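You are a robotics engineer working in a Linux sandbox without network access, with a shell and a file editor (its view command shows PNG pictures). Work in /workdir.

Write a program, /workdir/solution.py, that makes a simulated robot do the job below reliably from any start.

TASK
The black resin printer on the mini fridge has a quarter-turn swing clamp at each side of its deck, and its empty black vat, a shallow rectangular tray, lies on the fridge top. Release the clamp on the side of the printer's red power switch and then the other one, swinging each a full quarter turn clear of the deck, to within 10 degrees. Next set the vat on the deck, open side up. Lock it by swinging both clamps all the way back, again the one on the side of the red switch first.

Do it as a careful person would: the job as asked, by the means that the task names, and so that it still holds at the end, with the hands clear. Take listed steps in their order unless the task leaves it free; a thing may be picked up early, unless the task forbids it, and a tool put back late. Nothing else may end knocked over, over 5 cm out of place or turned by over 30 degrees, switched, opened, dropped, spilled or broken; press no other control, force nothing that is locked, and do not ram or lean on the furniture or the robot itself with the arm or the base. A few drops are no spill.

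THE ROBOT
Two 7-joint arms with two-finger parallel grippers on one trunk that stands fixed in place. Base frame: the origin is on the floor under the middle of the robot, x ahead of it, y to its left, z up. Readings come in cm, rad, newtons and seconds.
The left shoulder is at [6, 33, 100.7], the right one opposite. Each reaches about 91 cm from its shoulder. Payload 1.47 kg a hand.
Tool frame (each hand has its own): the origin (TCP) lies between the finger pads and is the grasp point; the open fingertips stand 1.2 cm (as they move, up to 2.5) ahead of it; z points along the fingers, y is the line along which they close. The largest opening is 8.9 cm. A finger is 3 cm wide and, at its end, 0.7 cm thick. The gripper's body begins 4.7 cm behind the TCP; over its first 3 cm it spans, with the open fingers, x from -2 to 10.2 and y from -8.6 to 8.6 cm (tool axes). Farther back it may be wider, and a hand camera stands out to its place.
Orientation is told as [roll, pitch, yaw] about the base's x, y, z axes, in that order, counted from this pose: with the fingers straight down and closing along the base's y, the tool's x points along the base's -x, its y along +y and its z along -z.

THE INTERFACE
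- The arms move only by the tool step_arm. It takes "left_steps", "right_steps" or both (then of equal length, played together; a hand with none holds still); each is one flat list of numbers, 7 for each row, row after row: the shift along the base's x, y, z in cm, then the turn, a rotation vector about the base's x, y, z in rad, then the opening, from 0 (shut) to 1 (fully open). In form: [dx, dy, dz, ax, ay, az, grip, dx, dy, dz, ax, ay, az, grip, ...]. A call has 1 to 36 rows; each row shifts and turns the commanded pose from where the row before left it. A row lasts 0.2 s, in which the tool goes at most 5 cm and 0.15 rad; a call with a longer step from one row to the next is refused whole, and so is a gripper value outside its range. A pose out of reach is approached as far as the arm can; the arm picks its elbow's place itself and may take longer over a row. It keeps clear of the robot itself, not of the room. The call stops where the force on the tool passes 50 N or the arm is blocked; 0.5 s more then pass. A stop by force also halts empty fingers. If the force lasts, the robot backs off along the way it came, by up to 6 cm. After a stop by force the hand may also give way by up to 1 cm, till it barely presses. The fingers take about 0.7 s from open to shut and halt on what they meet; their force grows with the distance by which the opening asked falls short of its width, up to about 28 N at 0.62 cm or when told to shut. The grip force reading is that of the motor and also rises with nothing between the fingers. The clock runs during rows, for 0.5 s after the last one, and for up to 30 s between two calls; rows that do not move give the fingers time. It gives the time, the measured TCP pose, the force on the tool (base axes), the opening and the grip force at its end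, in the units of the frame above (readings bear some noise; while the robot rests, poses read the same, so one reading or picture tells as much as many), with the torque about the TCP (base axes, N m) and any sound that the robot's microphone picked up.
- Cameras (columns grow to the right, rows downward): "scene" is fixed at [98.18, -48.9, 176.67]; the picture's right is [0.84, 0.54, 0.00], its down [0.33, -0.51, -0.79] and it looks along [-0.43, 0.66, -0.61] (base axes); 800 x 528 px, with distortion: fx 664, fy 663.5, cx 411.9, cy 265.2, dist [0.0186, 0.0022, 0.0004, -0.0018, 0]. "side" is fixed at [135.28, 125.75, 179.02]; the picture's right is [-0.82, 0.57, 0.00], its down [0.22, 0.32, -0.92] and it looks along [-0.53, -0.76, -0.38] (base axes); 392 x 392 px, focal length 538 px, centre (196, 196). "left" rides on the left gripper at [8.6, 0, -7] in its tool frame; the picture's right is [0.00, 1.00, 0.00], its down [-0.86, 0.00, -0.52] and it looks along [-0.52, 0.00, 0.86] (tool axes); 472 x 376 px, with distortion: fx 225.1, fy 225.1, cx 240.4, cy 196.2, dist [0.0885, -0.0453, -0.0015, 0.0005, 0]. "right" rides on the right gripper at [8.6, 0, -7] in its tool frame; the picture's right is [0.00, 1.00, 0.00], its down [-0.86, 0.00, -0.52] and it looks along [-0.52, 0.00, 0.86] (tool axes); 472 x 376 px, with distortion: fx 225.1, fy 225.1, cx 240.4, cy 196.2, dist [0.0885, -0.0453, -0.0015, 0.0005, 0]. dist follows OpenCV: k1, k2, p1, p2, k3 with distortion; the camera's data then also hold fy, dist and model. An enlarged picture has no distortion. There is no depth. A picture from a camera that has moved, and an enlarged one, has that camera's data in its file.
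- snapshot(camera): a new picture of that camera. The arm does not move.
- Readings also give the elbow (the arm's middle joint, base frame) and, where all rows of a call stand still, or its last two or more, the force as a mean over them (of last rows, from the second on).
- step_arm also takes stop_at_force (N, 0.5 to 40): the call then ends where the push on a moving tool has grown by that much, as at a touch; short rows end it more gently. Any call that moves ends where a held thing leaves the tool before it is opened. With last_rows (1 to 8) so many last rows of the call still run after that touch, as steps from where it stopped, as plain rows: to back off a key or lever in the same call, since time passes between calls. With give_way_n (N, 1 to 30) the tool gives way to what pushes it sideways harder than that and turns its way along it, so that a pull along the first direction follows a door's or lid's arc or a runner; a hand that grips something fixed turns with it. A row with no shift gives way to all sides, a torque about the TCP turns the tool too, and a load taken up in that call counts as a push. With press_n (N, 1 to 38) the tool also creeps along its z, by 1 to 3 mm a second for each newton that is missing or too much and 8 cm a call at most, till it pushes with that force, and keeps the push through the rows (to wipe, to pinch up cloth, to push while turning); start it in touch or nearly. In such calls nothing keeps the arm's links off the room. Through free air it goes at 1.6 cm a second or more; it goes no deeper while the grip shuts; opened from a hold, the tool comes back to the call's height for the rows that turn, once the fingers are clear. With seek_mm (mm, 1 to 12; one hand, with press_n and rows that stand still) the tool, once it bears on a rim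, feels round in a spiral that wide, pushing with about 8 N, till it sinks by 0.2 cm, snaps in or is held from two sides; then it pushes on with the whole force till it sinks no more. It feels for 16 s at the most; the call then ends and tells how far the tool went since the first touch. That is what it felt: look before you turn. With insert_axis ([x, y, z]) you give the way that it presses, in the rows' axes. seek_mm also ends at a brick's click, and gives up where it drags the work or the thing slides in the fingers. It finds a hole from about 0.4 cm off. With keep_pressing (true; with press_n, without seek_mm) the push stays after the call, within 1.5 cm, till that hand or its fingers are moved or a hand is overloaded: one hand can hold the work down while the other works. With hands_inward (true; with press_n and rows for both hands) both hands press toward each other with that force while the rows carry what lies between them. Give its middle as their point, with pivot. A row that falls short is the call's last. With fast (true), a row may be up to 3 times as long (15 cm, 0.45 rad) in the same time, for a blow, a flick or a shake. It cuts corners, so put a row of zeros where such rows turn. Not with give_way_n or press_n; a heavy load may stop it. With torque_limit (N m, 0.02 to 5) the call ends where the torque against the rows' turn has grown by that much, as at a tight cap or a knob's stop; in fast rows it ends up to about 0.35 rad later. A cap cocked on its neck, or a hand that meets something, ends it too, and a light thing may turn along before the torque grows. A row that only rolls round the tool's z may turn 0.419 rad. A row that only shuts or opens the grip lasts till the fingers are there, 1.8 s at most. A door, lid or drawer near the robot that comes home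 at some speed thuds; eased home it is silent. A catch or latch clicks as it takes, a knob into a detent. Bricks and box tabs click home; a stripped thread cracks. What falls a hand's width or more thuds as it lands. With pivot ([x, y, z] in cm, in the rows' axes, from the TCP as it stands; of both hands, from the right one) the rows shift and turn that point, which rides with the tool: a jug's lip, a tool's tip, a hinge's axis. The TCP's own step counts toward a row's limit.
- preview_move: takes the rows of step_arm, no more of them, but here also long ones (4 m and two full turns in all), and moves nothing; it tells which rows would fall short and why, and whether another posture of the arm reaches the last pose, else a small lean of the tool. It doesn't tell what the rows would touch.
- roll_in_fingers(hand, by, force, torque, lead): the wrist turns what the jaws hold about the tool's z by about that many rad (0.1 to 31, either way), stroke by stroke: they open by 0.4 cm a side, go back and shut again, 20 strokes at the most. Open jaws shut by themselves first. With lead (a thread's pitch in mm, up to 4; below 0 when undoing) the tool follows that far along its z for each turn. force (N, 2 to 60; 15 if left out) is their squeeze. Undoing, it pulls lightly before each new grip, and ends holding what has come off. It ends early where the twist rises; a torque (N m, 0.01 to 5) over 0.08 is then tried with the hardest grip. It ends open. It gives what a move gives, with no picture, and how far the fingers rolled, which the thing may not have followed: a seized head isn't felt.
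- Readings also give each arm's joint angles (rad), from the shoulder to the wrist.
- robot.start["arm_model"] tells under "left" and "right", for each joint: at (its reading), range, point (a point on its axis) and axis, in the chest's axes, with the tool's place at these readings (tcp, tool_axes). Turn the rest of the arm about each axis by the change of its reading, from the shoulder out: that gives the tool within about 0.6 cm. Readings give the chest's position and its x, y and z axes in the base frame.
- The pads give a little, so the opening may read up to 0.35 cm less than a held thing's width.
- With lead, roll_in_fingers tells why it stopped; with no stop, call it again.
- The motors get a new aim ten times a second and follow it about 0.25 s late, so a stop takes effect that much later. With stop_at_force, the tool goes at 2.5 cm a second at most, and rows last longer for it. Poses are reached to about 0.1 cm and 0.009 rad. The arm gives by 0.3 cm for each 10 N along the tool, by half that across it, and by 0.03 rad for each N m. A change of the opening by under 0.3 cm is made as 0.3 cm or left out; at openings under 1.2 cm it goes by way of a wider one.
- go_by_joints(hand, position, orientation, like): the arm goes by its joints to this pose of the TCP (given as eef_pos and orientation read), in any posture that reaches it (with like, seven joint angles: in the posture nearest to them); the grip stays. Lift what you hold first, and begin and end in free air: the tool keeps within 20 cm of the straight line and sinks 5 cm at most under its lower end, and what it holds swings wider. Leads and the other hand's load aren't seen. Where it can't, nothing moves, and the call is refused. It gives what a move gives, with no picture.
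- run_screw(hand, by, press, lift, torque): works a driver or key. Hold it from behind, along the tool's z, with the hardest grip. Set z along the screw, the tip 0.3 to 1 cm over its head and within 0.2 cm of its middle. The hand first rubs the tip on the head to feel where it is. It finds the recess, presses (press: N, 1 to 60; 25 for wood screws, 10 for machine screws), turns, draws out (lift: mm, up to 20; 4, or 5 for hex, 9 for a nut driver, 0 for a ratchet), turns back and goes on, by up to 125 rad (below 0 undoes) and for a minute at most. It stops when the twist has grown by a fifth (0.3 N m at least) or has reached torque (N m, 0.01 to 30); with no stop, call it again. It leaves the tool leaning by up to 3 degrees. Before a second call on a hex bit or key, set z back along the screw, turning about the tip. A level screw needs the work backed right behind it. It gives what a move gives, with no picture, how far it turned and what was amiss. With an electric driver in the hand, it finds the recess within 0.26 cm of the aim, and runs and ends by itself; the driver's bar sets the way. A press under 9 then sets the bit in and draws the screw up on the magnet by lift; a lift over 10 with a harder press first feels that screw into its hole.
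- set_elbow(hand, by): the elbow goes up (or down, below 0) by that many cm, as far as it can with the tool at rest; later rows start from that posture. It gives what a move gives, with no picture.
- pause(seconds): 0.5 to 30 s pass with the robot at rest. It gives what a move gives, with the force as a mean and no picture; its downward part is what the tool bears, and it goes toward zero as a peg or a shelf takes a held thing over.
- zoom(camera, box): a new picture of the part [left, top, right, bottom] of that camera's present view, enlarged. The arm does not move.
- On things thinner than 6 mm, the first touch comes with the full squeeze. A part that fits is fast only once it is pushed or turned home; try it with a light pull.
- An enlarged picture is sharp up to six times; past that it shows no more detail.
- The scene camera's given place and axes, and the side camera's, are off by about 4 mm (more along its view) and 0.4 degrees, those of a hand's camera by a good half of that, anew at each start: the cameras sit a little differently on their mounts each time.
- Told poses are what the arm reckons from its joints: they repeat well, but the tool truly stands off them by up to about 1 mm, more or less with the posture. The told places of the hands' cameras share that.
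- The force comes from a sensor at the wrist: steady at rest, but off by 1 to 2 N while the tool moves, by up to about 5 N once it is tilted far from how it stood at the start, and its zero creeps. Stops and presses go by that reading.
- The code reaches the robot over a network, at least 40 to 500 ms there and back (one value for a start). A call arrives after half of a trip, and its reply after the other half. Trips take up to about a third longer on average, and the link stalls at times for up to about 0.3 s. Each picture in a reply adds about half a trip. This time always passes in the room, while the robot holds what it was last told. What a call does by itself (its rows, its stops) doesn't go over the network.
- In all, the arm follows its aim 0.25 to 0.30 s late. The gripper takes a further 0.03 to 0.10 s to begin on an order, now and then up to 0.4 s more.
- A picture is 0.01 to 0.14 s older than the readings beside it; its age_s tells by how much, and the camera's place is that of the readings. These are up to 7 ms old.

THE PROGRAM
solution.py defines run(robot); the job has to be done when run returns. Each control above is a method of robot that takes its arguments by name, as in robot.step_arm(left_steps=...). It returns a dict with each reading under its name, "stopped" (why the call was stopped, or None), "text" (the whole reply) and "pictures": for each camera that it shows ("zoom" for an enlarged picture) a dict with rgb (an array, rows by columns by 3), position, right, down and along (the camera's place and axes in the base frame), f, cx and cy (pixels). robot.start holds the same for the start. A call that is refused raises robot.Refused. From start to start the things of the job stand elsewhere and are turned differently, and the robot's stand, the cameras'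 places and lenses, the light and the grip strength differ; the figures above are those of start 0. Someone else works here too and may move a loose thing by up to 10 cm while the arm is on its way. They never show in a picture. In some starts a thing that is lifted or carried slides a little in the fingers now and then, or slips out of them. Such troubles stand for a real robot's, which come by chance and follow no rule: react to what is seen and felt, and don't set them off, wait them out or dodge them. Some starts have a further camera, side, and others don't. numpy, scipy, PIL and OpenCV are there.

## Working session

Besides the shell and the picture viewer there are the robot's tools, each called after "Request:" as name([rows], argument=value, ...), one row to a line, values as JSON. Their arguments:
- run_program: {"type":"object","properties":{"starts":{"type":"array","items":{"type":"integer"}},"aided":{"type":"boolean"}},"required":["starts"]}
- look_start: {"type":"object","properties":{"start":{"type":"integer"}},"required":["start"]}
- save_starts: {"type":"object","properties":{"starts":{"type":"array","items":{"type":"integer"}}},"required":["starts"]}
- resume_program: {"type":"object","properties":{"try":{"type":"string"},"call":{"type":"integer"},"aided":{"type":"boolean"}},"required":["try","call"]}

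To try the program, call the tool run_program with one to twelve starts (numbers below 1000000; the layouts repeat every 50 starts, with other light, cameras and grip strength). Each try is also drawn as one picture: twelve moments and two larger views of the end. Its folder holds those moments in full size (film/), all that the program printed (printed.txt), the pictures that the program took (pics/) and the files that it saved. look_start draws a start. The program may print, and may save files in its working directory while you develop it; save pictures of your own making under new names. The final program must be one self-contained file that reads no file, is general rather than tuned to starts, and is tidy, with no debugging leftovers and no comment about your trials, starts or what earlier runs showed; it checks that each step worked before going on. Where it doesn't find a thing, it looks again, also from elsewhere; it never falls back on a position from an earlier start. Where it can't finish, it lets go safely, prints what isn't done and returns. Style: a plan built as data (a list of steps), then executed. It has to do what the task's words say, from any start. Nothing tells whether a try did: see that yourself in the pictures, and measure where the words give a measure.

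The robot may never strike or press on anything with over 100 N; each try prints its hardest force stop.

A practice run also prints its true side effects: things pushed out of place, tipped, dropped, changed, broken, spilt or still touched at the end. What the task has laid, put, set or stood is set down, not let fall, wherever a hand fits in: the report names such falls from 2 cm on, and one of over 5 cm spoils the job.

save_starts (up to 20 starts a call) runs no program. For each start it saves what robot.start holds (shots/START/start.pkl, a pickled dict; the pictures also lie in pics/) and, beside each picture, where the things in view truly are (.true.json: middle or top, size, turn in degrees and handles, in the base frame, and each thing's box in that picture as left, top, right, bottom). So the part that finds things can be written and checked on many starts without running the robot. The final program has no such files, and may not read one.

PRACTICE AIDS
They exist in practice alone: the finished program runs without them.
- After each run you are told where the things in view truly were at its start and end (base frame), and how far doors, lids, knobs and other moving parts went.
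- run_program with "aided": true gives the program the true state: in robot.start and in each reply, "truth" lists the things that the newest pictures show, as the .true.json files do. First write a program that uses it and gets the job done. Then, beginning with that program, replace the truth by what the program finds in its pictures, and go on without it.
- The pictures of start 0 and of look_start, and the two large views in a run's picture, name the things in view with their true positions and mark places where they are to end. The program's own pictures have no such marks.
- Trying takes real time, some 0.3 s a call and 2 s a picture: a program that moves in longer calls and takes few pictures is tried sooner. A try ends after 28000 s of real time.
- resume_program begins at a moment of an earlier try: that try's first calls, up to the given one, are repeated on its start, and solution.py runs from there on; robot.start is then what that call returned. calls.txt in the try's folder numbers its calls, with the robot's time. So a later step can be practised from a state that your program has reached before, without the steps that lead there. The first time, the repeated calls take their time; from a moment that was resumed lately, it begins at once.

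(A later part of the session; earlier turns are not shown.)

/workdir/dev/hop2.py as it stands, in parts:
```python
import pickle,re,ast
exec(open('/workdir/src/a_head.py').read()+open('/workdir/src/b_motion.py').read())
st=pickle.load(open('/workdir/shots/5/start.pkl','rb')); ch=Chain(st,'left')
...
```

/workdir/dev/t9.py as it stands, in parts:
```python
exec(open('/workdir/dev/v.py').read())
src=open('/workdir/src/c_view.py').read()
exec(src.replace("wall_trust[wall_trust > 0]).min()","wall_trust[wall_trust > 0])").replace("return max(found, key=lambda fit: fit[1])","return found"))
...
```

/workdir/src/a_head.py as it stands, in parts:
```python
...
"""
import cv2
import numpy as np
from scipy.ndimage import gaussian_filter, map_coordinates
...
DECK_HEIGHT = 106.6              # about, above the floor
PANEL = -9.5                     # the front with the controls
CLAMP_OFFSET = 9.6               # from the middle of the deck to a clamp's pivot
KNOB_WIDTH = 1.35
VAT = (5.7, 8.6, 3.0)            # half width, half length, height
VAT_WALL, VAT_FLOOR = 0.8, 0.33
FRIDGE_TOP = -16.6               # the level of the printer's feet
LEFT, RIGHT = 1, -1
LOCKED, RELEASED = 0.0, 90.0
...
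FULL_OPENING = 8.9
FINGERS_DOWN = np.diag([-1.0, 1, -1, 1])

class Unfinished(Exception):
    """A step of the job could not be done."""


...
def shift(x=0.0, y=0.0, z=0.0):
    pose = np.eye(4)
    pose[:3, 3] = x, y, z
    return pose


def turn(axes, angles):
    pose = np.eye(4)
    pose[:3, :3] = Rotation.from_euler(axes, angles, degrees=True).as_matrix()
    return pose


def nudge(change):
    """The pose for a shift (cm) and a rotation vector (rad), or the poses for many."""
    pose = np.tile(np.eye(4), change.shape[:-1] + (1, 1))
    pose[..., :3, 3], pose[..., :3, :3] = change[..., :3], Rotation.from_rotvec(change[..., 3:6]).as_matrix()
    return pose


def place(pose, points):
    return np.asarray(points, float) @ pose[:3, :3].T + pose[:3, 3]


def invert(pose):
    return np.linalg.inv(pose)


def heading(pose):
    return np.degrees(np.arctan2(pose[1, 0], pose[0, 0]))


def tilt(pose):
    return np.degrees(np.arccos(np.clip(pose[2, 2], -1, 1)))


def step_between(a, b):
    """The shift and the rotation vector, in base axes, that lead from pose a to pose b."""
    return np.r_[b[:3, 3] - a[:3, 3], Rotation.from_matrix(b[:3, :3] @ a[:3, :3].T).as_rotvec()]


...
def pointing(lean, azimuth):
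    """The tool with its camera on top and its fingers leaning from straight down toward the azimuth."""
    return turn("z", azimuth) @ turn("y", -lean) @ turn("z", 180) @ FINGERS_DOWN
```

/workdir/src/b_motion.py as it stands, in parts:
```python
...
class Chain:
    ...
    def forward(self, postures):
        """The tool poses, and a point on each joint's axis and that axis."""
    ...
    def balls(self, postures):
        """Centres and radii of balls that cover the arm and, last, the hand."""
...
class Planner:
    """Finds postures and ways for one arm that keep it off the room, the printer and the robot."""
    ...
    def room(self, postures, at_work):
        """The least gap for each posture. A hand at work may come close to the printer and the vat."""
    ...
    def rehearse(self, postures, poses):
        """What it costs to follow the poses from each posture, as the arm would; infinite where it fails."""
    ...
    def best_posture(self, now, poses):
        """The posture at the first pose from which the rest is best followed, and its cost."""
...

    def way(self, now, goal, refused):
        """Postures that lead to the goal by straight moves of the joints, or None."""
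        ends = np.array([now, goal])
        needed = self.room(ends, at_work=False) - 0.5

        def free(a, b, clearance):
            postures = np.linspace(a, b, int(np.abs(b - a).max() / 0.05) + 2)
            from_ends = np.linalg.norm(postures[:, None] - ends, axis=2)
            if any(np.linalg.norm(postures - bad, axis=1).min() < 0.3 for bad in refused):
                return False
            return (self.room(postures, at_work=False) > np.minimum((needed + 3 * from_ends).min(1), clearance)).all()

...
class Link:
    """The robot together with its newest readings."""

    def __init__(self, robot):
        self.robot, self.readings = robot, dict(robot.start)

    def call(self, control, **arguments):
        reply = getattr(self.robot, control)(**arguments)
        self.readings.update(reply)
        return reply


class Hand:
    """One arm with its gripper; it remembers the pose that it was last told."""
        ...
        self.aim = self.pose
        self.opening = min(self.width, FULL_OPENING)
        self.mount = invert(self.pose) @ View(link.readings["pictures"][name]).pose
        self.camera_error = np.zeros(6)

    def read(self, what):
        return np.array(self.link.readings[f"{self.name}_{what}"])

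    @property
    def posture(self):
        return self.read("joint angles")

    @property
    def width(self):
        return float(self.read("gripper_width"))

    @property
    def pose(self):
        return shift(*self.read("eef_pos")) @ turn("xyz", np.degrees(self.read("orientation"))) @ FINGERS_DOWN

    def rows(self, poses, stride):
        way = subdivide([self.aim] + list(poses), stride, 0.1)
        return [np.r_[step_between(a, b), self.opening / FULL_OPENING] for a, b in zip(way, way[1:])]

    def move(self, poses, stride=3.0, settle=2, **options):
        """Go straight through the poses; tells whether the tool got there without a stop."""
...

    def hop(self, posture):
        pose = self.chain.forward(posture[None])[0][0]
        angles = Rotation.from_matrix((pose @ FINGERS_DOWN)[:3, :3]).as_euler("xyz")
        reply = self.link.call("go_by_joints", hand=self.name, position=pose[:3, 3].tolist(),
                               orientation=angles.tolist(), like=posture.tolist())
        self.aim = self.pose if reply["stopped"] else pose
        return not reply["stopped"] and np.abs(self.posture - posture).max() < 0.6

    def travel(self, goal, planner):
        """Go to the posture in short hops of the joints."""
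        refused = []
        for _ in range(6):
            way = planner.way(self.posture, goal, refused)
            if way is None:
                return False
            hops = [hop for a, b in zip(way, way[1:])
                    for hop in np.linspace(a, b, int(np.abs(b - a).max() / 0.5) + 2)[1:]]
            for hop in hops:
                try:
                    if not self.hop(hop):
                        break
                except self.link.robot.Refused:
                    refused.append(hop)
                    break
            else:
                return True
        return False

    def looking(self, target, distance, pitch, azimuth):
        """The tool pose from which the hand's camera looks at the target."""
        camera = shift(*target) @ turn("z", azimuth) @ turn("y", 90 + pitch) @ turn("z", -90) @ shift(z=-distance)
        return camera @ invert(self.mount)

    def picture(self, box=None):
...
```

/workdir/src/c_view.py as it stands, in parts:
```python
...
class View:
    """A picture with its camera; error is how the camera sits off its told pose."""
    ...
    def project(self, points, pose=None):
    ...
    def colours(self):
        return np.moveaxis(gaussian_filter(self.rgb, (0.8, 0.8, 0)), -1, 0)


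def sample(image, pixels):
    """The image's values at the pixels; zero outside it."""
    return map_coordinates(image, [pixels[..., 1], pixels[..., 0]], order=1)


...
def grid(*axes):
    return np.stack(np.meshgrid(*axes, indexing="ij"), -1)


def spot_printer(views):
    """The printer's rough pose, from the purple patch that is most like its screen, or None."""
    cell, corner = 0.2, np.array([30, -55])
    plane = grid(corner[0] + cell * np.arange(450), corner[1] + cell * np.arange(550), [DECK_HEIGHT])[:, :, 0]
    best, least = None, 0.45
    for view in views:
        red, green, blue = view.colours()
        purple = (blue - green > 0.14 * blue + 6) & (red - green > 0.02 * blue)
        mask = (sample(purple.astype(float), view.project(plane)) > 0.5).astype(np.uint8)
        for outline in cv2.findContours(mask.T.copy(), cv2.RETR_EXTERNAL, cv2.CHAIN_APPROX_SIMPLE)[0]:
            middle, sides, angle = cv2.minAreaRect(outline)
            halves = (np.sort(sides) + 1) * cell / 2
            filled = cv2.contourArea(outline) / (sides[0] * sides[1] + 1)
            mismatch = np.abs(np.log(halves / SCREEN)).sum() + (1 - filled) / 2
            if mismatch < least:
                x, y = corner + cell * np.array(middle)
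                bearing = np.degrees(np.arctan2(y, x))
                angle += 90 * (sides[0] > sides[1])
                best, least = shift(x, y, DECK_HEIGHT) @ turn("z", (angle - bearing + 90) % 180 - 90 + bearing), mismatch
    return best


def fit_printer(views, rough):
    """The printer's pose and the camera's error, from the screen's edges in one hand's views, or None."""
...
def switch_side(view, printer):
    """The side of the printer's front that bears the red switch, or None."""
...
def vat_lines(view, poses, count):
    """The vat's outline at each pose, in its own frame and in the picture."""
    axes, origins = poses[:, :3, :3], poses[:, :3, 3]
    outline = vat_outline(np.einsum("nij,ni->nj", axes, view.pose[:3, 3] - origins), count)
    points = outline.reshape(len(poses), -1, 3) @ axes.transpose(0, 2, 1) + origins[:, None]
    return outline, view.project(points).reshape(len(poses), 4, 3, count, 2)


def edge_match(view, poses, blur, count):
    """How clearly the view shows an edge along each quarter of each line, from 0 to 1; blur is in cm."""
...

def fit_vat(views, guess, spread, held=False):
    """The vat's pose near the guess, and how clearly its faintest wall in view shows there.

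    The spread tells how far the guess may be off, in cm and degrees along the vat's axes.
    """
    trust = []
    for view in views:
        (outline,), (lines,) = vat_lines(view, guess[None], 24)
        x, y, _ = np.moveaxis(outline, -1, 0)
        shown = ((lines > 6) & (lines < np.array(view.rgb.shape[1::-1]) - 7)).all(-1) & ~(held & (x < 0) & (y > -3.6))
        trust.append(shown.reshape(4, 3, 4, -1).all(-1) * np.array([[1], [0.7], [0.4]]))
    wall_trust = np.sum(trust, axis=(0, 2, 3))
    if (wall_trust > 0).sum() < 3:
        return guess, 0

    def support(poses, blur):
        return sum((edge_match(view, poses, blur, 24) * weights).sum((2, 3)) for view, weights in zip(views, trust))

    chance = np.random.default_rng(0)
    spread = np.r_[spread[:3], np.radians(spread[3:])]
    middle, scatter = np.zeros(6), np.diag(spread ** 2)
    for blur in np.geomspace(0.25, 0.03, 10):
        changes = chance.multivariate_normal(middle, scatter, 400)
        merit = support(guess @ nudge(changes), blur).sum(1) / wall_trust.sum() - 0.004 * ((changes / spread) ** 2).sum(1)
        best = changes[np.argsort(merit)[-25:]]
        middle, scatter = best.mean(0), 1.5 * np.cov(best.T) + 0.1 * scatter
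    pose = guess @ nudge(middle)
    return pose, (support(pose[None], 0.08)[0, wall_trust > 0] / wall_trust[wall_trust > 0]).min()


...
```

```bash
cd /workdir && python3 - <<'E'
s=open('/workdir/src/b_motion.py').read()
s=s.replace('''    """The robot together with its newest readings."""

    def __init__(self, robot):
        self.robot, self.readings = robot, dict(robot.start)
''','''    """The robot together with its newest readings and the number of clicks that it has heard."""

    def __init__(self, robot):
        self.robot, self.readings, self.clicks = robot, dict(robot.start), 0
''').replace('''        self.readings.update(reply)
''','''        self.readings.update(reply)
        self.clicks += "click" in reply["text"]
''')
a=s.index("    def hop(self"); b=s.index("    def looking")
s=s[:a]+'''    def hop(self, posture):
        """Go by the joints to the tool pose of that posture; the elbow may settle elsewhere."""
        pose = self.chain.forward(posture[None])[0][0]
        angles = Rotation.from_matrix((pose @ FINGERS_DOWN)[:3, :3]).as_euler("xyz")
        try:
            reply = self.link.call("go_by_joints", hand=self.name, position=pose[:3, 3].tolist(),
                                   orientation=angles.tolist(), like=posture.tolist())
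        except self.link.robot.Refused:
            return False
        self.aim = self.pose if reply["stopped"] else pose
        return not reply["stopped"]

    def travel(self, goal, planner):
        """Go to the posture in short hops, planning anew after one that goes astray."""
        shunned = []
        for _ in range(6):
            way = planner.way(self.posture, goal, shunned)
            if way is None:
                return False
            *hops, last = [hop for a, b in zip(way, way[1:])
                           for hop in np.linspace(a, b, int(np.abs(b - a).max() / 0.5) + 2)[1:]]
            for hop in hops:
                if not self.hop(hop) or np.abs(self.posture - hop).max() > 0.6:
                    shunned.append(hop)
                    break
            else:
                return self.hop(last)
        return False

'''+s[b:]
s=s.replace("def way(self, now, goal, refused)","def way(self, now, goal, shunned)").replace("for bad in refused","for bad in shunned")
open('/workdir/src/b_motion.py','w').write(s)

s=open('/workdir/src/c_view.py').read()
s=s.replace('''        red, green, blue = view.colours()
        purple = (blue - green > 0.14 * blue + 6) & (red - green > 0.02 * blue)
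        mask = (sample(purple.astype(float), view.project(plane)) > 0.5).astype(np.uint8)
''','''        mask = looks_purple(view, plane).astype(np.uint8)
''').replace('''def spot_printer(views):''','''def looks_purple(view, points):
    red, green, blue = view.colours()
    purple = (blue - green > 0.14 * blue + 6) & (red - green > 0.02 * blue)
    return sample(purple.astype(float), view.project(points)) > 0.5


def spot_printer(views):''')
s=s.replace('''                best, least = shift(x, y, DECK_HEIGHT) @ turn("z", (angle - bearing + 90) % 180 - 90 + bearing), mismatch''','''                best, least = shift(x, y, DECK_HEIGHT) @ turn("z", bearing + half_turned(angle - bearing)), mismatch''')
open('/workdir/src/c_view.py','w').write(s)

s=open('/workdir/src/a_head.py').read()
s=s.replace('''def tilt(pose):''','''def half_turned(angle):
    """The angle give or take half turns, as near to zero as it gets."""
    return (angle + 90) % 180 - 90


def tilt(pose):''')
s=s.replace("KNOB_WIDTH = 1.35\n","KNOB_WIDTH = 1.36\nTONGUE = (1.7, 0.5)              # its reach from the pivot and its half width\n")
s=s.replace('''

class Unfinished''','''
# Ways for the hand's camera to look at a place, in order of choice: distance, pitch and azimuth.
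DECK_VIEWS = [[(38, 45, -45), (34, 48, -35)], [(30, 55, -80), (30, 52, -65)],
              [(26, 50, 10), (26, 45, 0), (26, 52, -10), (30, 45, -20)]]
FRIDGE_VIEWS = [[(36, 62, -50), (36, 62, -70)], [(42, 60, -85), (42, 55, -65)]]
VAT_VIEWS = [[(28, 70, -95), (30, 70, -80), (32, 60, -70)], [(30, 62, -55), (32, 55, -75)]]
SEAT_VIEWS = [[(30, 52, -75), (30, 50, -60)], [(26, 52, -10), (30, 45, -25)]]
ZOOM = (100, 84, 380, 308)

# Arcs through which a hand can turn at each clamp, in order of choice; angles grow toward release.
CLAMP_ARCS = {
    LEFT: [("left", 5, 62), ("left", -10, 47), ("left", 18, 75), ("left", 30, 70)],
    RIGHT: [(name, -32, end) for end in (7, -3, -9) for name in ("left", "right")],
}
AJAR = 4.2                       # an opening that clears a clamp or the vat's wall
CARRY_TIP, CARRY_HEIGHT = 12, 1.4
CLEAR_EDGE = 0.28                # the least edge match of a wall that counts as seen


class Unfinished''')
open('/workdir/src/a_head.py','w').write(s)
E
cat > src/d_job.py <<'E'


# ---------------------------------------------------------------- grips

WALL_GRIP = shift(VAT_WALL / 2 - VAT[0], 0, VAT[2] + 0.6) @ pointing(47, -90)    # the tool in the vat frame


def at_knob(side, angle, back=0.8, height=5.7, inward=0.0):
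    """The tool at a clamp's knob, turned about the pivot by the angle."""
    pivot = shift(0, side * CLAMP_OFFSET, height)
    return pivot @ turn("z", -side * angle) @ shift(-back, -side * inward) @ pointing(79, 0)


def clamp_span(clamp_angle, hand_angle):
    """How wide a clamp's knob and tongue are together between the fingers."""
    slant = np.radians(clamp_angle - hand_angle)
    return KNOB_WIDTH / 2 + max(KNOB_WIDTH / 2, TONGUE[0] * np.cos(slant) + TONGUE[1] * abs(np.sin(slant)))


def at_tongue(side, angle, span, height=5.14):
    """The tool low enough to take the tongue along with the knob; the catch needs this firmer grip."""
    return at_knob(side, angle, 1.2, height, (span - KNOB_WIDTH) / 2)


def before_clamp(side, angle):
    """The way up to a clamp from the free air."""
    return [at_knob(side, angle, 17, 8), at_knob(side, angle, 4.5)]


def sweep(first, last):
    return np.linspace(first, last, int(abs(last - first) / 6) + 2)


def tipped(x, z, angle):
    """The vat with its front lower edge at x and z and its back raised by the angle."""
    return shift(x, 0, z) @ turn("y", -angle) @ shift(VAT[0])


def on_deck(vat):
    return vat[2, 3] > FRIDGE_TOP / 4


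def seated(vat):
    return np.abs(vat[:3, 3]).max() < 0.33 and abs(heading(vat)) < 2.5 and tilt(vat) < 1.8


def vat_route(vat, tip):
    """Poses of a vat in the hand, leg by leg. The deck is reached only with the vat tipped."""
    over_fridge = [shift(-18, 0, -10), tipped(-23.5, CARRY_HEIGHT, CARRY_TIP)]
    leave = [tipped(-VAT[0], 3.5, tip + 4), tipped(-16, 4, CARRY_TIP)]
    if on_deck(vat):
        reach = [leave[1], vat @ leave[0], vat @ tipped(-VAT[0], 0, tip)]
        lift, stations = [vat @ tipped(-VAT[0], CARRY_HEIGHT, CARRY_TIP)], [-VAT[0]]
    else:
        nearest = place(vat, [[VAT[0], VAT[1], 0], [VAT[0], -VAT[1], 0]])[:, 0].max()
        off_controls = min(0, PANEL - 2 - nearest)
        reach = [shift(z=9) @ vat, shift(z=4) @ vat, vat]
        lift = [shift(off_controls, 0, z) @ vat for z in (0.3, 3)] + over_fridge
        stations = [-17, -11, -VAT[0]]
    return {"reach": reach, "lift": lift, "enter": [tipped(x, CARRY_HEIGHT, CARRY_TIP) for x in stations],
            "lower": [tipped(-VAT[0], 0, angle) for angle in (CARRY_TIP, tip)], "leave": leave}


# ---------------------------------------------------------------- the job

class Job:
    """The steps of the job. Poses are in the printer frame; the left hand looks and carries."""

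    def __init__(self, robot):
        self.link = Link(robot)
        self.hands = {name: Hand(self.link, name) for name in ("left", "right")}
        self.hand = self.hands["left"]
        self.chance = np.random.default_rng(0)
        self.printer = self.switch = None
        self.hold = None             # the tool in the vat frame, while it holds the vat

    # Getting about

    def other(self, hand):
        return next(other for other in self.hands.values() if other is not hand)

    def planner(self, hand, other_at_home=False):
        other = self.other(hand)
        posture = other.home if other_at_home else other.posture
        return Planner(hand.chain, self.printer, other.chain.balls(posture[None]), self.chance)

    def here(self, hand):
        return invert(self.printer) @ hand.aim

    def go(self, hand, poses, **options):
        return hand.move([self.printer @ pose for pose in poses], **options)

    def travel(self, hand, posture):
        planner = self.planner(hand)
        if planner.room(hand.posture[None], at_work=False)[0] < planner.MARGIN:
            was_home = hand.at_home
            self.go(hand, [shift(-7) @ self.here(hand)])
            if was_home:
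                hand.home = hand.posture
        return hand.travel(posture, planner)

    def begin(self, options):
        """Bring a hand to the start of the first way that it can follow; options are (hand, poses, result)."""
        for limit in (8.5, 8.5, 14):
            for hand, poses, result in options:
                poses, other = [self.printer @ pose for pose in poses], self.other(hand)
                posture, cost = self.planner(hand, other_at_home=True).best_posture(hand.posture, poses)
                if (cost < limit and (other.at_home or self.travel(other, other.home)) and self.travel(hand, posture)
                        and self.planner(hand).rehearse(hand.posture[None], poses)[0] < limit + 0.5):
                    return result
        raise Unfinished("no arm reaches the place")

    def look(self, target, views, box=None):
        self.begin([(self.hand, [self.hand.looking(target, *view)], None) for view in views])
        if self.hand.opening < FULL_OPENING - 0.5:
            self.hand.grip(FULL_OPENING)
        return self.hand.picture(box)

    # Finding things

    def overviews(self):
        """All cameras' pictures, then new ones with the hand's camera turned this way and that."""
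        cameras, start = self.link.robot.start["pictures"], self.hand.aim
        if self.printer is None:
            yield [View(picture) for picture in cameras.values()]
        for yaw in (0, -25, 20):
            if yaw and self.printer is None:
                pose = turn("yz", [-15, yaw]) @ start
                pose[:3, 3] = start[:3, 3] + [-4, 0, 8]
                self.hand.move([pose])
            yield [View(self.link.call("snapshot", camera=name)["pictures"][name]) for name in cameras]

    def find_printer(self):
        for overview in self.overviews():
            rough = spot_printer(overview)
            if rough is None:
                continue
            self.printer = rough
            front = self.look((0, 0, 0), DECK_VIEWS[0])
            views = [self.hand.picture(ZOOM)] + [self.look((0, 0, 0), choices, ZOOM) for choices in DECK_VIEWS[1:]]
            closer = spot_printer(views)
            fit = None if closer is None else fit_printer(views, closer)
            if fit:
                self.printer, self.hand.camera_error = fit
                self.switch = self.switch or switch_side(front, self.printer)
                return
        raise Unfinished("the printer's deck is not to be seen")

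    def find_switch(self):
        for views in FRIDGE_VIEWS:
            self.switch = self.switch or switch_side(self.look((-17, 0, -13), views), self.printer)
        if not self.switch:
            raise Unfinished("the red switch is not to be seen")

    def seek_on_fridge(self, attempt):
        flat = (0.4, 0.4, 0.03, 0.2, 0.2, 3)
        view = self.look((-19, 0, -15), FRIDGE_VIEWS[attempt])
        vat, _ = search_vat(view, self.printer @ shift(z=FRIDGE_TOP), np.arange(-28, -14, 0.5),
                            np.arange(-18, 21, 0.5), np.arange(-90, 90, 5), flat)
        view = self.look((invert(self.printer) @ vat)[:3, 3], VAT_VIEWS[attempt], ZOOM)
        near = np.arange(-3.2, 3.3, 0.4)
        vat, clarity = search_vat(view, vat, near, near, np.arange(-16, 17, 4), flat)
        vat = invert(self.printer) @ vat
        return shift(*vat[:2, 3], FRIDGE_TOP) @ turn("z", half_turned(heading(vat))), clarity

    def seek_on_deck(self, attempt):
        view = self.look((0, 0, 1), SEAT_VIEWS[attempt], ZOOM)
        front_of_screen = grid([-3.5, -3], np.linspace(-5, 5, 11), [0])
        if looks_purple(view, place(self.printer, front_of_screen)).mean() > 0.5:
            return None, 0
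        vat, clarity = search_vat(view, self.printer, np.arange(-7, 2, 0.35), np.arange(-1.4, 1.5, 0.35),
                                  np.arange(-12, 13, 3), (0.4, 0.4, 0.3, 1.5, 2, 3))
        return invert(self.printer) @ vat, clarity

    def find_vat(self, deck_first):
        for attempt in range(2):
            for seek in (self.seek_on_deck, self.seek_on_fridge)[::1 if deck_first else -1]:
                vat, clarity = seek(attempt)
                if clarity > CLEAR_EDGE:
                    return vat
        raise Unfinished("the vat is not to be seen with its open side up")

    # The clamps

    def reach_clamp(self, side, goal):
        """Bring open fingers around a clamp's knob; gives the hand and its arc, or None if it is not there."""
        options = []
        for name, *arc in CLAMP_ARCS[side]:
            first, last = arc if goal == RELEASED else arc[::-1]
            turning = [at_knob(side, angle) for angle in np.linspace(first, last, 4)]
            poses = before_clamp(side, first) + turning + before_clamp(side, last)[::-1]
            options.append((self.hands[name], poses, (self.hands[name], first, last)))
        hand, first, last = self.begin(options)
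        hand.opening = AJAR
        if (self.go(hand, before_clamp(side, first)[1:], stride=2)
                and self.go(hand, [at_knob(side, first)], stride=0.5, stop_at_force=6)):
            found = abs(hand.grip(0) - KNOB_WIDTH) < 0.4
            hand.grip(AJAR)
            if found:
                return hand, first, last
        self.go(hand, before_clamp(side, first)[::-1])
        return None

    def turn_open(self, hand, side, first, last):
        """Take the open fingers around the knob from one angle to another."""
        self.go(hand, [at_knob(side, angle) for angle in sweep(first, last)], stride=1)

    def turn_knob(self, hand, side, first, last):
        hand.grip(0)
        self.go(hand, [at_knob(side, angle) for angle in sweep(first, last)])
        hand.grip(AJAR)

    def feels_released(self, hand, side, angle):
        """Low fingers shut as far as on the knob alone only if the tongue points to the front."""
        self.go(hand, [at_tongue(side, angle, clamp_span(RELEASED, angle), 4.8)], stride=0.5)
        width = hand.grip(0)
        hand.grip(AJAR)
        return KNOB_WIDTH - 0.4 < width < clamp_span(RELEASED - 6, angle) + 0.06

    def release_clamp(self, which):
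        side = which * self.switch
        reached = self.reach_clamp(side, RELEASED)
        if not reached:
            self.find_printer()
            reached = self.reach_clamp(side, RELEASED)
        if not reached:
            raise Unfinished("the fingers don't find the clamp")
        hand, first, last = reached
        out_of_catch = [at_tongue(side, angle, clamp_span(LOCKED, first)) for angle in sweep(first, last)]
        self.go(hand, out_of_catch[:1], stride=0.5)
        hand.grip(0)
        self.go(hand, out_of_catch)
        hand.grip(AJAR)
        strokes, angle, front = int(np.ceil(1.2 * RELEASED / (last - first))) - 1, last, np.clip(6, first, last)
        for _ in range(4):
            for _ in range(strokes):
                self.turn_open(hand, side, angle, first)
                self.turn_knob(hand, side, first, last)
                angle = last
            self.turn_open(hand, side, angle, front)
            released, angle, strokes = self.feels_released(hand, side, front), front, 1
            if released:
                break
        self.leave_clamp(hand, side, angle, first, last)
        if not released:
            raise Unfinished("the clamp does not swing clear")

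    def lock_clamp(self, which):
        side = which * self.switch
        reached = self.reach_clamp(side, LOCKED) or self.reach_clamp(side, LOCKED)
        if not reached:
            raise Unfinished("the fingers don't find the clamp")
        hand, first, last = reached
        clicks = self.link.clicks
        self.turn_knob(hand, side, first, last)
        for _ in range(int(np.ceil(1.1 * RELEASED / (first - last))) - 1):
            if self.link.clicks == clicks:
                self.turn_open(hand, side, last, first)
                self.turn_knob(hand, side, first, last)
        angle, start = last, min(first, 30)
        for _ in range(4):
            self.turn_open(hand, side, angle, start)
            angle = self.press_home(hand, side, sweep(start, max(last, start - 29)), clicks)
            if self.link.clicks > clicks:
                break
        self.leave_clamp(hand, side, angle, first, last)
        if self.link.clicks == clicks:
            raise Unfinished("the clamp's catch does not click")

    def press_home(self, hand, side, angles, clicks):
        """Turn the clamp by its tongue till a little after the catch has clicked; gives the hand's angle."""
        span = clamp_span(LOCKED, angles[0])
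        self.go(hand, [at_tongue(side, angles[0], span)], stride=0.5)
        hand.grip(0)
        for angle in angles[1:]:
            caught = self.link.clicks > clicks
            self.go(hand, [at_tongue(side, angle, span)], settle=1)
            if caught:
                break
        hand.grip(AJAR)
        return angle

    def leave_clamp(self, hand, side, angle, *ends):
        end = min(ends, key=lambda end: abs(end - angle))
        self.turn_open(hand, side, angle, end)
        self.go(hand, before_clamp(side, end)[::-1], stride=2)

    # The vat

    def carry(self, poses, **options):
        return self.go(self.hand, [pose @ self.hold for pose in poses], **options)

    def holds_vat(self):
        if abs(self.hand.width - VAT_WALL) > 0.4:
            self.hold = None
        return self.hold is not None

    def vat_slide(self, view, hold, spread):
        """The vat's shift and turn in the fingers, counted from that hold, and how clearly it shows."""
        expected = self.hand.pose @ invert(hold)
        vat, clarity = fit_vat(view, expected, spread, held=True)
        return step_between(np.eye(4), invert(expected) @ vat), clarity

    def follow_vat(self):
        """Look at the vat in the fingers and allow for any slide; tells whether it is still held."""
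        view = self.hand.picture() if self.holds_vat() else None
        for spread in ((0.08, 0.3, 0.6, 1, 0.4, 0.4), (0.08, 1.2, 0.8, 6, 1, 0.6)) if view else ():
            slide, clarity = self.vat_slide(view, self.hold, spread)
            if clarity > CLEAR_EDGE:
                slide[np.abs(slide) < [np.inf, 0.3, 0.2, 0.05, np.inf, np.inf]] = 0
                self.hold = invert(nudge(slide)) @ self.hold
                break
        return view

    def take_vat(self, vat, route, confirmed):
        """Grip the vat's front wall, unless a last look shows that it has been moved."""
        hand = self.hand
        hand.opening = AJAR
        if not self.go(hand, [route["reach"][1] @ WALL_GRIP], stride=1.5):
            return False
        seen, clarity = fit_vat(hand.picture(), self.printer @ vat, (0.4, 0.4, 0.05, 0.2, 0.2, 3), held=True)
        change = invert(self.printer @ vat) @ seen
        if not confirmed and (clarity < CLEAR_EDGE or np.abs(change[:2, 3]).max() > 0.5 or abs(heading(change)) > 3):
            return False
        if not self.go(hand, [route["reach"][2] @ WALL_GRIP], stride=0.4, stop_at_force=5):
            return False
        hand.grip(0)
        self.hold = WALL_GRIP
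        return self.holds_vat()

    def bring_vat(self, route):
        """Carry the vat in between the clamps, backing out for another look where it meets something."""
        self.carry(route["lift"][:2], stride=0.7)
        for pose in route["lift"][2:]:
            if self.holds_vat():
                self.carry([pose], stride=1.5)
        stations = route["lift"][-1:] + route["enter"]
        for higher in (0, 0.4, 0.8):
            for here, there in zip(stations, stations[1:]):
                if not self.follow_vat():
                    return False
                if not self.carry([shift(z=higher) @ pose for pose in (here, there)], stride=0.5, stop_at_force=5):
                    break
            else:
                return bool(self.follow_vat())
            if self.holds_vat():
                self.carry([shift(z=higher) @ stations[0]], stride=1)
        return False

    def lower_vat(self, route):
        """Set the front edge on the deck, centre the vat between the guides, and let its back down."""
        landing, hand = route["lower"][0], self.hand
        for attempt in range(4):
            self.carry([shift(z=0.8 if attempt else CARRY_HEIGHT) @ landing], stride=0.5)
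            touched = not self.carry([shift(z=-0.8) @ landing], stride=0.15, stop_at_force=3)
            view = self.follow_vat()
            if not view:
                return
            height = place(self.here(hand) @ invert(self.hold), [-VAT[0], 0, 0])[2]
            if touched and height < 0.5 or attempt == 3:
                self.hold = shift(z=height) @ self.hold
                slide, clarity = self.vat_slide(view, self.hold, (0.08, 0.4, 0.03, 0.2, 0.2, 0.4))
                aside = slide[1] + (self.here(hand) @ invert(self.hold))[1, 3]
                if clarity < CLEAR_EDGE or abs(aside) < 0.15 or attempt == 3:
                    break
                self.hold = shift(y=-slide[1]) @ self.hold
        self.hold = invert(landing) @ self.here(hand)
        self.carry(route["lower"][1:], stride=0.5)
        self.ease_open()

    def ease_open(self):
        for opening in (1.3, 1.7, 2.4):
            self.hand.grip(opening)
        self.hold = None

    def put_vat_back(self):
        if on_deck(self.here(self.hand) @ invert(self.hold)):
            self.carry([tipped(-23.5, CARRY_HEIGHT + 0.5, CARRY_TIP)], stride=1)
        self.carry([shift(-18, 0, z) for z in (-10, FRIDGE_TOP + 3)], stride=1.5)
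        self.carry([shift(-18, 0, FRIDGE_TOP - 0.8)], stride=0.2, stop_at_force=3)
        self.ease_open()

    def leave_vat(self, route):
        if self.holds_vat():
            self.put_vat_back()
        here = self.here(self.hand)
        if on_deck(here @ invert(WALL_GRIP)):
            up, out = (pose @ WALL_GRIP for pose in route["leave"])
            self.go(self.hand, [shift(min(0, here[0, 3] - up[0, 3]), here[1, 3]) @ up, out], stride=1.5)
        else:
            self.go(self.hand, [shift(z=max(0, FRIDGE_TOP + 13 - here[2, 3])) @ here], stride=1.5)

    def set_vat(self):
        vat, before = self.find_vat(deck_first=False), None
        for _ in range(8):
            routes = [vat_route(vat, tip) for tip in (4, 8, CARRY_TIP)]
            route = self.begin([(self.hand, [pose @ WALL_GRIP for leg in route.values() for pose in leg], route)
                                for route in routes])
            confirmed = before is not None and np.abs(vat - before).max() < 0.3
            if self.take_vat(vat, route, confirmed) and self.bring_vat(route):
                self.lower_vat(route)
            over_deck = self.here(self.hand)[0, 3] > -16 and not self.holds_vat()
            self.leave_vat(route)
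            vat, before = self.find_vat(over_deck), vat
            if seated(vat):
                return
        raise Unfinished("the vat does not sit between its guides")

    def let_go(self):
        """Put down what is held, open the fingers and back away from the printer."""
        if self.holds_vat():
            self.put_vat_back()
        for hand in self.hands.values():
            if self.printer is not None and not hand.at_home:
                hand.grip(max(hand.opening, AJAR))
                here = self.here(hand)
                self.go(hand, [shift(z=3) @ here, shift(-5, 0, 3) @ here], stride=0.5, stop_at_force=6)


SWITCH_SIDE, OTHER_SIDE = 1, -1
PLAN = [
    ("find the printer", Job.find_printer),
    ("find the red power switch", Job.find_switch),
    ("release the clamp on the switch's side", Job.release_clamp, SWITCH_SIDE),
    ("release the other clamp", Job.release_clamp, OTHER_SIDE),
    ("set the vat on the deck", Job.set_vat),
    ("lock the clamp on the switch's side", Job.lock_clamp, SWITCH_SIDE),
    ("lock the other clamp", Job.lock_clamp, OTHER_SIDE),
]


def run(robot):
    job = Job(robot)
    for index, (title, step, *arguments) in enumerate(PLAN):
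        try:
            step(job, *arguments)
        except (Unfinished, robot.Refused) as trouble:
            print(f"Stopped: {trouble}. Not done: {'; '.join(rest[0] for rest in PLAN[index:])}.")
            with suppress(robot.Refused):
                job.let_go()
            return
        print(f"Done: {title}.")
E
python3 - <<'E'
s=open('/workdir/src/a_head.py').read()
s=s.replace('import cv2\n','from contextlib import suppress\n\nimport cv2\n'); open('/workdir/src/a_head.py','w').write(s)
s=open('/workdir/src/b_motion.py').read()
s=s.replace('''    def rows(self, poses, stride):''','''    @property
    def at_home(self):
        return np.abs(self.pose - self.chain.forward(self.home[None])[0][0])[:3, 3].max() < 1.5

    def rows(self, poses, stride):'''); open('/workdir/src/b_motion.py','w').write(s)
s=open('/workdir/src/c_view.py').read()
a=s.index("def fit_vat")
s=s[:a]+'''def fit_vat(view, guess, spread, held=False):
    """The vat's pose near the guess, and how clearly its faintest wall in view shows there.

    The spread tells how far the guess may be off, in cm and degrees along the vat's axes.
    Of a held vat, the fingers hide the front wall but for its far end.
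    """
    (outline,), (lines,) = vat_lines(view, guess[None], 24)
    shown = ((lines > 6) & (lines < np.array(view.rgb.shape[1::-1]) - 7)).all(-1)
    if held:
        shown &= outline[..., 1] < np.where(outline[..., 0] < 0, -3.6, 6)
    trust = shown.reshape(4, 3, 4, -1).all(-1) * np.array([[1], [0.7], [0.4]])
    walls = trust.any((1, 2))
    if walls.sum() < 3:
        return guess, 0

    def support(poses, blur):
        return (edge_match(view, poses, blur, 24) * trust)[:, walls].sum((2, 3))

    chance = np.random.default_rng(0)
    spread = np.r_[spread[:3], np.radians(spread[3:])]
    middle, scatter = np.zeros(6), np.diag(spread ** 2)
    for blur in np.geomspace(0.25, 0.03, 10):
        changes = chance.multivariate_normal(middle, scatter, 400)
        merit = support(guess @ nudge(changes), blur).sum(1) / trust.sum() - 0.004 * ((changes / spread) ** 2).sum(1)
        best = changes[np.argsort(merit)[-25:]]
        middle, scatter = best.mean(0), 1.5 * np.cov(best.T) + 0.1 * scatter
    pose = guess @ nudge(middle)
    return pose, (support(pose[None], 0.08)[0] / trust[walls].sum((1, 2))).min()


def search_vat(view, frame, xs, ys, yaws, spread):
    """The likeliest of the vat's poses on a grid in the frame, fitted, and how clearly it shows."""
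    places = grid(xs, ys, [0], [0], [0], np.radians(yaws)).reshape(-1, 6)
    merit = edge_match(view, frame @ nudge(places), 0.3, 8).mean((1, 2, 3))
    found = []
    for _ in range(5):
        best = places[merit.argmax()]
        found.append(fit_vat(view, frame @ nudge(best), spread))
        merit[np.linalg.norm((places - best) * [1, 1, 0, 0, 0, 8], axis=1) < 1.3] = 0
    return max(found, key=lambda fit: fit[1])
'''
open('/workdir/src/c_view.py','w').write(s)
E
cat > dev/wrap.py <<'E'

# ---- development logging only
import pickle
LOG=[]; TT={}; J=[None]
def _p(*a): print(*a,end=' ')
def _f(x,n=1): return ','.join('%g'%(round(float(v),n)+0) for v in np.ravel(x))
_call=Link.call
def call(s,control,**k):
    o=_call(s,control,**k)
    for t in o.get('truth',[]): TT[t['name']]=t
    if o.get('stopped'): _p('[%s]'%o['stopped'].split(':')[-1][:22].strip())
    elif 'out of reach' in o['text']: _p('[REACH]')
    if 'thud' in o['text']: _p('THUD')
    if 'click' in o['text']: _p('C')
    if control in('snapshot','zoom'): LOG.append(dict(pic=list(o['pictures'].values())[0],tool=J[0].hand.pose,printer=J[0].printer,ce=J[0].hand.camera_error,hold=J[0].hold,tag=J[0].tag,truth={k:v for k,v in TT.items() if 'vat' in k or 'deck' in k}))
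    return o
Link.call=call
def _err(a,b):
    d=invert(b)@a; return np.r_[d[:3,3],np.degrees(Rotation.from_matrix(d[:3,:3]).as_rotvec())]
def _ve(vat): return _f(place(invert(vat),TT['resin vat']['centre'])-[0,0,1.5]) if 'resin vat' in TT else ''
def _cl(side): return '%.0f'%TT[('left' if side==1 else 'right')+' vat clamp']['now'] if TT else ''
def wrap(name,after=None):
    old=getattr(Job,name)
    def f(s,*a,**k):
        tag=s.tag; s.tag=name; r=old(s,*a,**k); s.tag=tag
        if after: after(s,r,*a)
        return r
    setattr(Job,name,f)
wrap('find_printer',lambda s,r:_p('P',_f(place(invert(s.printer),TT['resin printer deck']['top'])[:2],2) if TT else '','cam',_f(s.hand.camera_error[:3])))
wrap('seek_on_fridge',lambda s,r,a:_p('\nfridge',_f(r[0][:2,3]),'%.0f c%.2f'%(heading(r[0]),r[1]),'e',_ve(s.printer@r[0])))
wrap('seek_on_deck',lambda s,r,a:_p('\ndeck',None if r[0] is None else (_f(r[0][:3,3],2)+' y%.1f t%.1f c%.2f e '%(heading(r[0]),tilt(r[0]),r[1])+_ve(s.printer@r[0]))))
wrap('reach_clamp',lambda s,r,side,goal:_p('\nS%d'%side,r and (r[0].name[0],r[1],r[2])))
wrap('turn_knob',lambda s,r,h,side,*a:_p(_cl(side)))
wrap('feels_released',lambda s,r,h,side,a:_p('feel',r,_cl(side)))
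wrap('press_home',lambda s,r,h,side,*a:_p('home',_cl(side)))
wrap('vat_slide',lambda s,r,v,hold,sp:_p('<%s r%.0f c%.2f e %s>'%(_f(r[0][1:3]),np.degrees(r[0][3]),r[1],_ve(s.hand.pose@invert(hold)@nudge(r[0])).partition(',')[2])))
wrap('take_vat',lambda s,r,v,route,c:_p('take',r,'tip%.0f'%tilt(route['lower'][1]),'c%.2f'%CL[-1]))
wrap('follow_vat'); wrap('put_vat_back',lambda s,r:_p('PUTBACK')); wrap('bring_vat',lambda s,r,a:_p('bring',r))
CL=[0]; _fv=fit_vat
def fit_vat(*a,**k):
    r=_fv(*a,**k); CL.append(r[1]); return r
_grip=Hand.grip
def grip(s,o):
    F=s.read('wrist_force'); w=_grip(s,o); d=np.linalg.norm(s.read('wrist_force')-F)
    if o==0 and (w>1.42 or J[0].tag=='feels_released'): _p('w%.2f'%w)
    if d>7: _p('%.0fN'%d)
    return w
Hand.grip=grip
_tr=Hand.travel
def travel(s,*a):
    r=_tr(s,*a)
    if not r: _p('NOWAY')
    return r
Hand.travel=travel
def run(robot):
    job=J[0]=Job(robot); job.tag=''
    for t in robot.start.get('truth',[]): TT[t['name']]=t
    try:
        for title,step,*a in PLAN: getattr(job,step.__name__)(*a)
    except Unfinished as e: print('\nFAILED',title,e); job.let_go()
    finally: pickle.dump(LOG,open('log.pkl','wb'))
E
cat > dev/build.sh <<'E'
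cd /workdir; cat src/a_head.py src/b_motion.py src/c_view.py src/d_job.py "$@" > solution.py; python3 -c "exec(open('solution.py').read())"
E
sh dev/build.sh dev/wrap.py; wc -l src/*; python3 -m pyflakes solution.py 2>&1 | head
```

```text
  139 src/a_head.py
  284 src/b_motion.py
  201 src/c_view.py
  442 src/d_job.py
 1066 total
python3.13: No module named pyflakes
```

Request:
run_program(starts=[5,11], aided=true)

```text
start 5: the program ran to its end; ended at 348 s after 191 calls; force stops 0; side effects: none; picture: runs/021_start5/film.png
truly, at the start (base frame, cm): left vat clamp middle [69.8, 10.5, 110.8], turned to 0.0 degrees (shut 0.0, open 90.0); right vat clamp middle [69.0, -8.3, 110.8], turned to 0.0 degrees (shut 0.0, open 90.0); resin vat middle [49.3, 0.2, 91.5], turned 82.0 degrees; resin printer deck top [69.4, 1.1, 106.6], turned -92.0 degrees; wolf figure middle [60.2, -30.6, 140.7], turned -122.0 degrees; spider figure middle [47.9, -38.0, 116.2], turned -93.0 degrees; spider figure middle [58.7, -42.5, 140.2], turned -82.0 degrees; wolf figure middle [47.5, -46.5, 116.7], turned -67.0 degrees; resin printer plate knob middle [69.6, 1.1, 131.6], turned to 0.0 degrees (shut 0.0, open 120.0)
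truly, at the end (base frame, cm): left vat clamp middle [69.8, 10.5, 110.8], turned to 0.0 degrees (shut 0.0, open 90.0); right vat clamp middle [69.0, -8.3, 110.8], turned to 0.0 degrees (shut 0.0, open 90.0); resin vat middle [69.5, 1.0, 108.1], turned 88.0 degrees; resin printer deck top [69.4, 1.1, 106.6], turned -92.0 degrees; resin printer print key middle [59.9, -3.5, 101.0], slid to -0.0 (shut 0.0, open 0.3); resin printer home key middle [59.9, -3.5, 97.5], slid to -0.0 (shut 0.0, open 0.3); resin printer tank clean key middle [59.9, -3.5, 94.0], slid to -0.0 (shut 0.0, open 0.3); resin printer build plate middle [71.1, 1.0, 126.9], slid to 0.25 (shut 0.0, open 17.6); resin printer plate knob middle [69.6, 1.1, 131.4], turned to 0.0 degrees (shut 0.0, open 120.0); resin printer middle [71.6, 1.0, 111.2], turned -92.0 degrees; resin printer power switch middle [60.3, 7.5, 94.1], turned to -12.0 degrees (shut -12.0, open 12.0); spider figure middle [47.9, -38.0, 116.2], turned -93.0 degrees; wolf figure middle [60.2, -30.6, 140.7], turned -122.0 degrees; spider figure middle [59.0, -36.5, 93.8], turned -84.0 degrees; golem figure middle [47.9, -38.0, 94.0], turned -92.0 degrees; tower figure middle [58.6, -45.0, 118.4], turned -81.0 degrees
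truly, parts that move: left vat clamp turns from 0 (shut) to 90 (open) degrees: 0 at the start, 0 to 90 on the way, 0 at the end; right vat clamp turns from 0 (shut) to 90 (open) degrees: 0 at the start, 0 to 90 on the way, 0 at the end; resin printer plate knob turns from 0 (shut) to 120 (open) degrees: 0 at the start, 0 to 0 on the way, 0 at the end; resin printer power switch turns from -12 (shut) to 12 (open) degrees: -12 at the start, -12 to -12 on the way, -12 at the end; resin printer print key slides from 0 (shut) to 3 (open) mm: -0 at the start, -0 to -0 on the way, -0 at the end; resin printer build plate slides from 0 (shut) to 176 (open) mm: 0.9 at the start, 0.9 to 2.5 on the way, 2.5 at the end; resin printer home key slides from 0 (shut) to 3 (open) mm: -0 at the start, -0 to -0 on the way, -0 at the end; resin printer tank clean key slides from 0 (shut) to 3 (open) mm: -0 at the start, -0 to -0 on the way, -0 at the end
P -0.08,0.01 cam 0,0.1,0.1 
S1 ('l', 5, 62) w2.41 90 w1.37 feel True 90 
S-1 ('l', -32, 7) w2.35 77 90 w1.37 feel True 90 
fridge -20.1,-1.7 -6 c0.51 e 0,-0.1,0 take True tip4 c0.57 <-0.1,-0.4 r-1 c0.32 e 0.1,0.2> <0,0.3 r0 c0.40 e -0.1,0> <-0.2,-0.5 r-0 c0.41 e 0.1,0> <-0.2,0.1 r-1 c0.40 e 0,-0.1> bring True [the force on the tool] <-0.2,0 r-1 c0.43 e 0.1,0> <-0.4,0 r0 c0.33 e 0.3,0.3> [the force on the tool] <0.2,0.3 r-1 c0.43 e 0.1,0.1> [the force on the tool] <0.3,0.1 r-1 c0.41 e 0,0> [the force on the tool] <0,0.1 r-1 c0.43 e 0,-0.1> <-0.3,0 r0 c0.34 e 0.3,0.2> 
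deck -0.01,0.13,-0.09 y-0.2 t1.3 c0.42 e 0,0,0.1 
S1 ('l', 62, 5) 33 5 w2.41 C home 0 
S-1 ('l', 7, -32) 58 23 5 w2.41 C home 0

start 11: the program ran to its end; ended at 403 s after 238 calls; force stops 0; side effects: none; picture: runs/021_start11/film.png
truly, at the start (base frame, cm): left vat clamp middle [60.1, 13.1, 110.8], turned to 0.0 degrees (shut 0.0, open 90.0); right vat clamp middle [72.5, -1.0, 110.8], turned to 0.0 degrees (shut 0.0, open 90.0); resin vat middle [55.2, -8.1, 91.5], turned -55.0 degrees; resin printer deck top [66.3, 6.0, 106.6], turned -48.0 degrees; resin printer build plate middle [67.6, 7.2, 127.1], slid to 0.09 (shut 0.0, open 17.6); resin printer plate knob middle [66.4, 6.2, 131.6], turned to 0.0 degrees (shut 0.0, open 120.0); resin printer plug middle [63.8, 27.9, 91.5], turned -149.0 degrees
truly, at the end (base frame, cm): left vat clamp middle [60.0, 13.1, 110.8], turned to 0.0 degrees (shut 0.0, open 90.0); right vat clamp middle [72.5, -1.0, 110.8], turned to 0.0 degrees (shut 0.0, open 90.0); resin vat middle [66.4, 6.0, 108.1], turned -48.0 degrees; resin printer deck top [66.3, 6.0, 106.6], turned -48.0 degrees; resin printer print key middle [62.6, -3.9, 101.0], slid to -0.0 (shut 0.0, open 0.3); resin printer home key middle [62.6, -3.9, 97.5], slid to -0.0 (shut 0.0, open 0.3); resin printer tank clean key middle [62.6, -3.9, 94.0], slid to -0.0 (shut 0.0, open 0.3); resin printer build plate middle [67.6, 7.2, 127.0], slid to 0.22 (shut 0.0, open 17.6); resin printer plate knob middle [66.4, 6.2, 131.4], turned to 0.0 degrees (shut 0.0, open 120.0); resin printer middle [67.9, 7.5, 111.2], turned -48.0 degrees; resin printer power switch middle [55.3, 4.3, 94.1], turned to -12.0 degrees (shut -12.0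, open 12.0); wolf figure middle [81.7, -23.1, 140.7], turned -78.0 degrees
truly, parts that move: left vat clamp turns from 0 (shut) to 90 (open) degrees: 0 at the start, 0 to 90 on the way, 0 at the end; right vat clamp turns from 0 (shut) to 90 (open) degrees: 0 at the start, 0 to 90 on the way, 0 at the end; resin printer build plate slides from 0 (shut) to 176 (open) mm: 0.9 at the start, 0.9 to 2.2 on the way, 2.2 at the end; resin printer plate knob turns from 0 (shut) to 120 (open) degrees: 0 at the start, 0 to 0 on the way, 0 at the end; resin printer power switch turns from -12 (shut) to 12 (open) degrees: -12 at the start, -12 to -12 on the way, -12 at the end; resin printer print key slides from 0 (shut) to 3 (open) mm: -0 at the start, -0 to -0 on the way, -0 at the end; resin printer home key slides from 0 (shut) to 3 (open) mm: -0 at the start, -0 to -0 on the way, -0 at the end; resin printer tank clean key slides from 0 (shut) to 3 (open) mm: -0 at the start, -0 to -0 on the way, -0 at the end
P 0.01,0.02 cam 0,0.2,-0.5 
S1 ('l', 5, 62) w2.40 90 w1.36 feel True 90 
S-1 ('r', -32, 7) w2.36 78 90 w1.36 feel True 90 
fridge -17.7,-3.4 -6 c0.36 e 0,0.2,0 take True tip12 c0.48 [the held thing left t] bring False 
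fridge -18.4,-3.3 -7 c0.41 e 0.1,0,0 take True tip8 c0.35 <0.1,0.1 r1 c0.49 e 0,0> <0.1,0.1 r1 c0.45 e -0.1,-0.1> <0,0 r1 c0.46 e 0,0> <0,0.1 r1 c0.41 e 0,-0.1> bring True [the force on the tool] <0,0.1 r1 c0.41 e 0,-0.1> <0,0 r0 c0.39 e 0,-0.1> 
deck -0.04,0.1,-0.15 y0.4 t0.2 c0.53 e -0.1,-0.1,0.2 
S1 ('l', 62, 5) 34 C 0 w2.40 home 0 
S-1 ('r', 7, -32) 58 23 4 w2.40 C home 0
```

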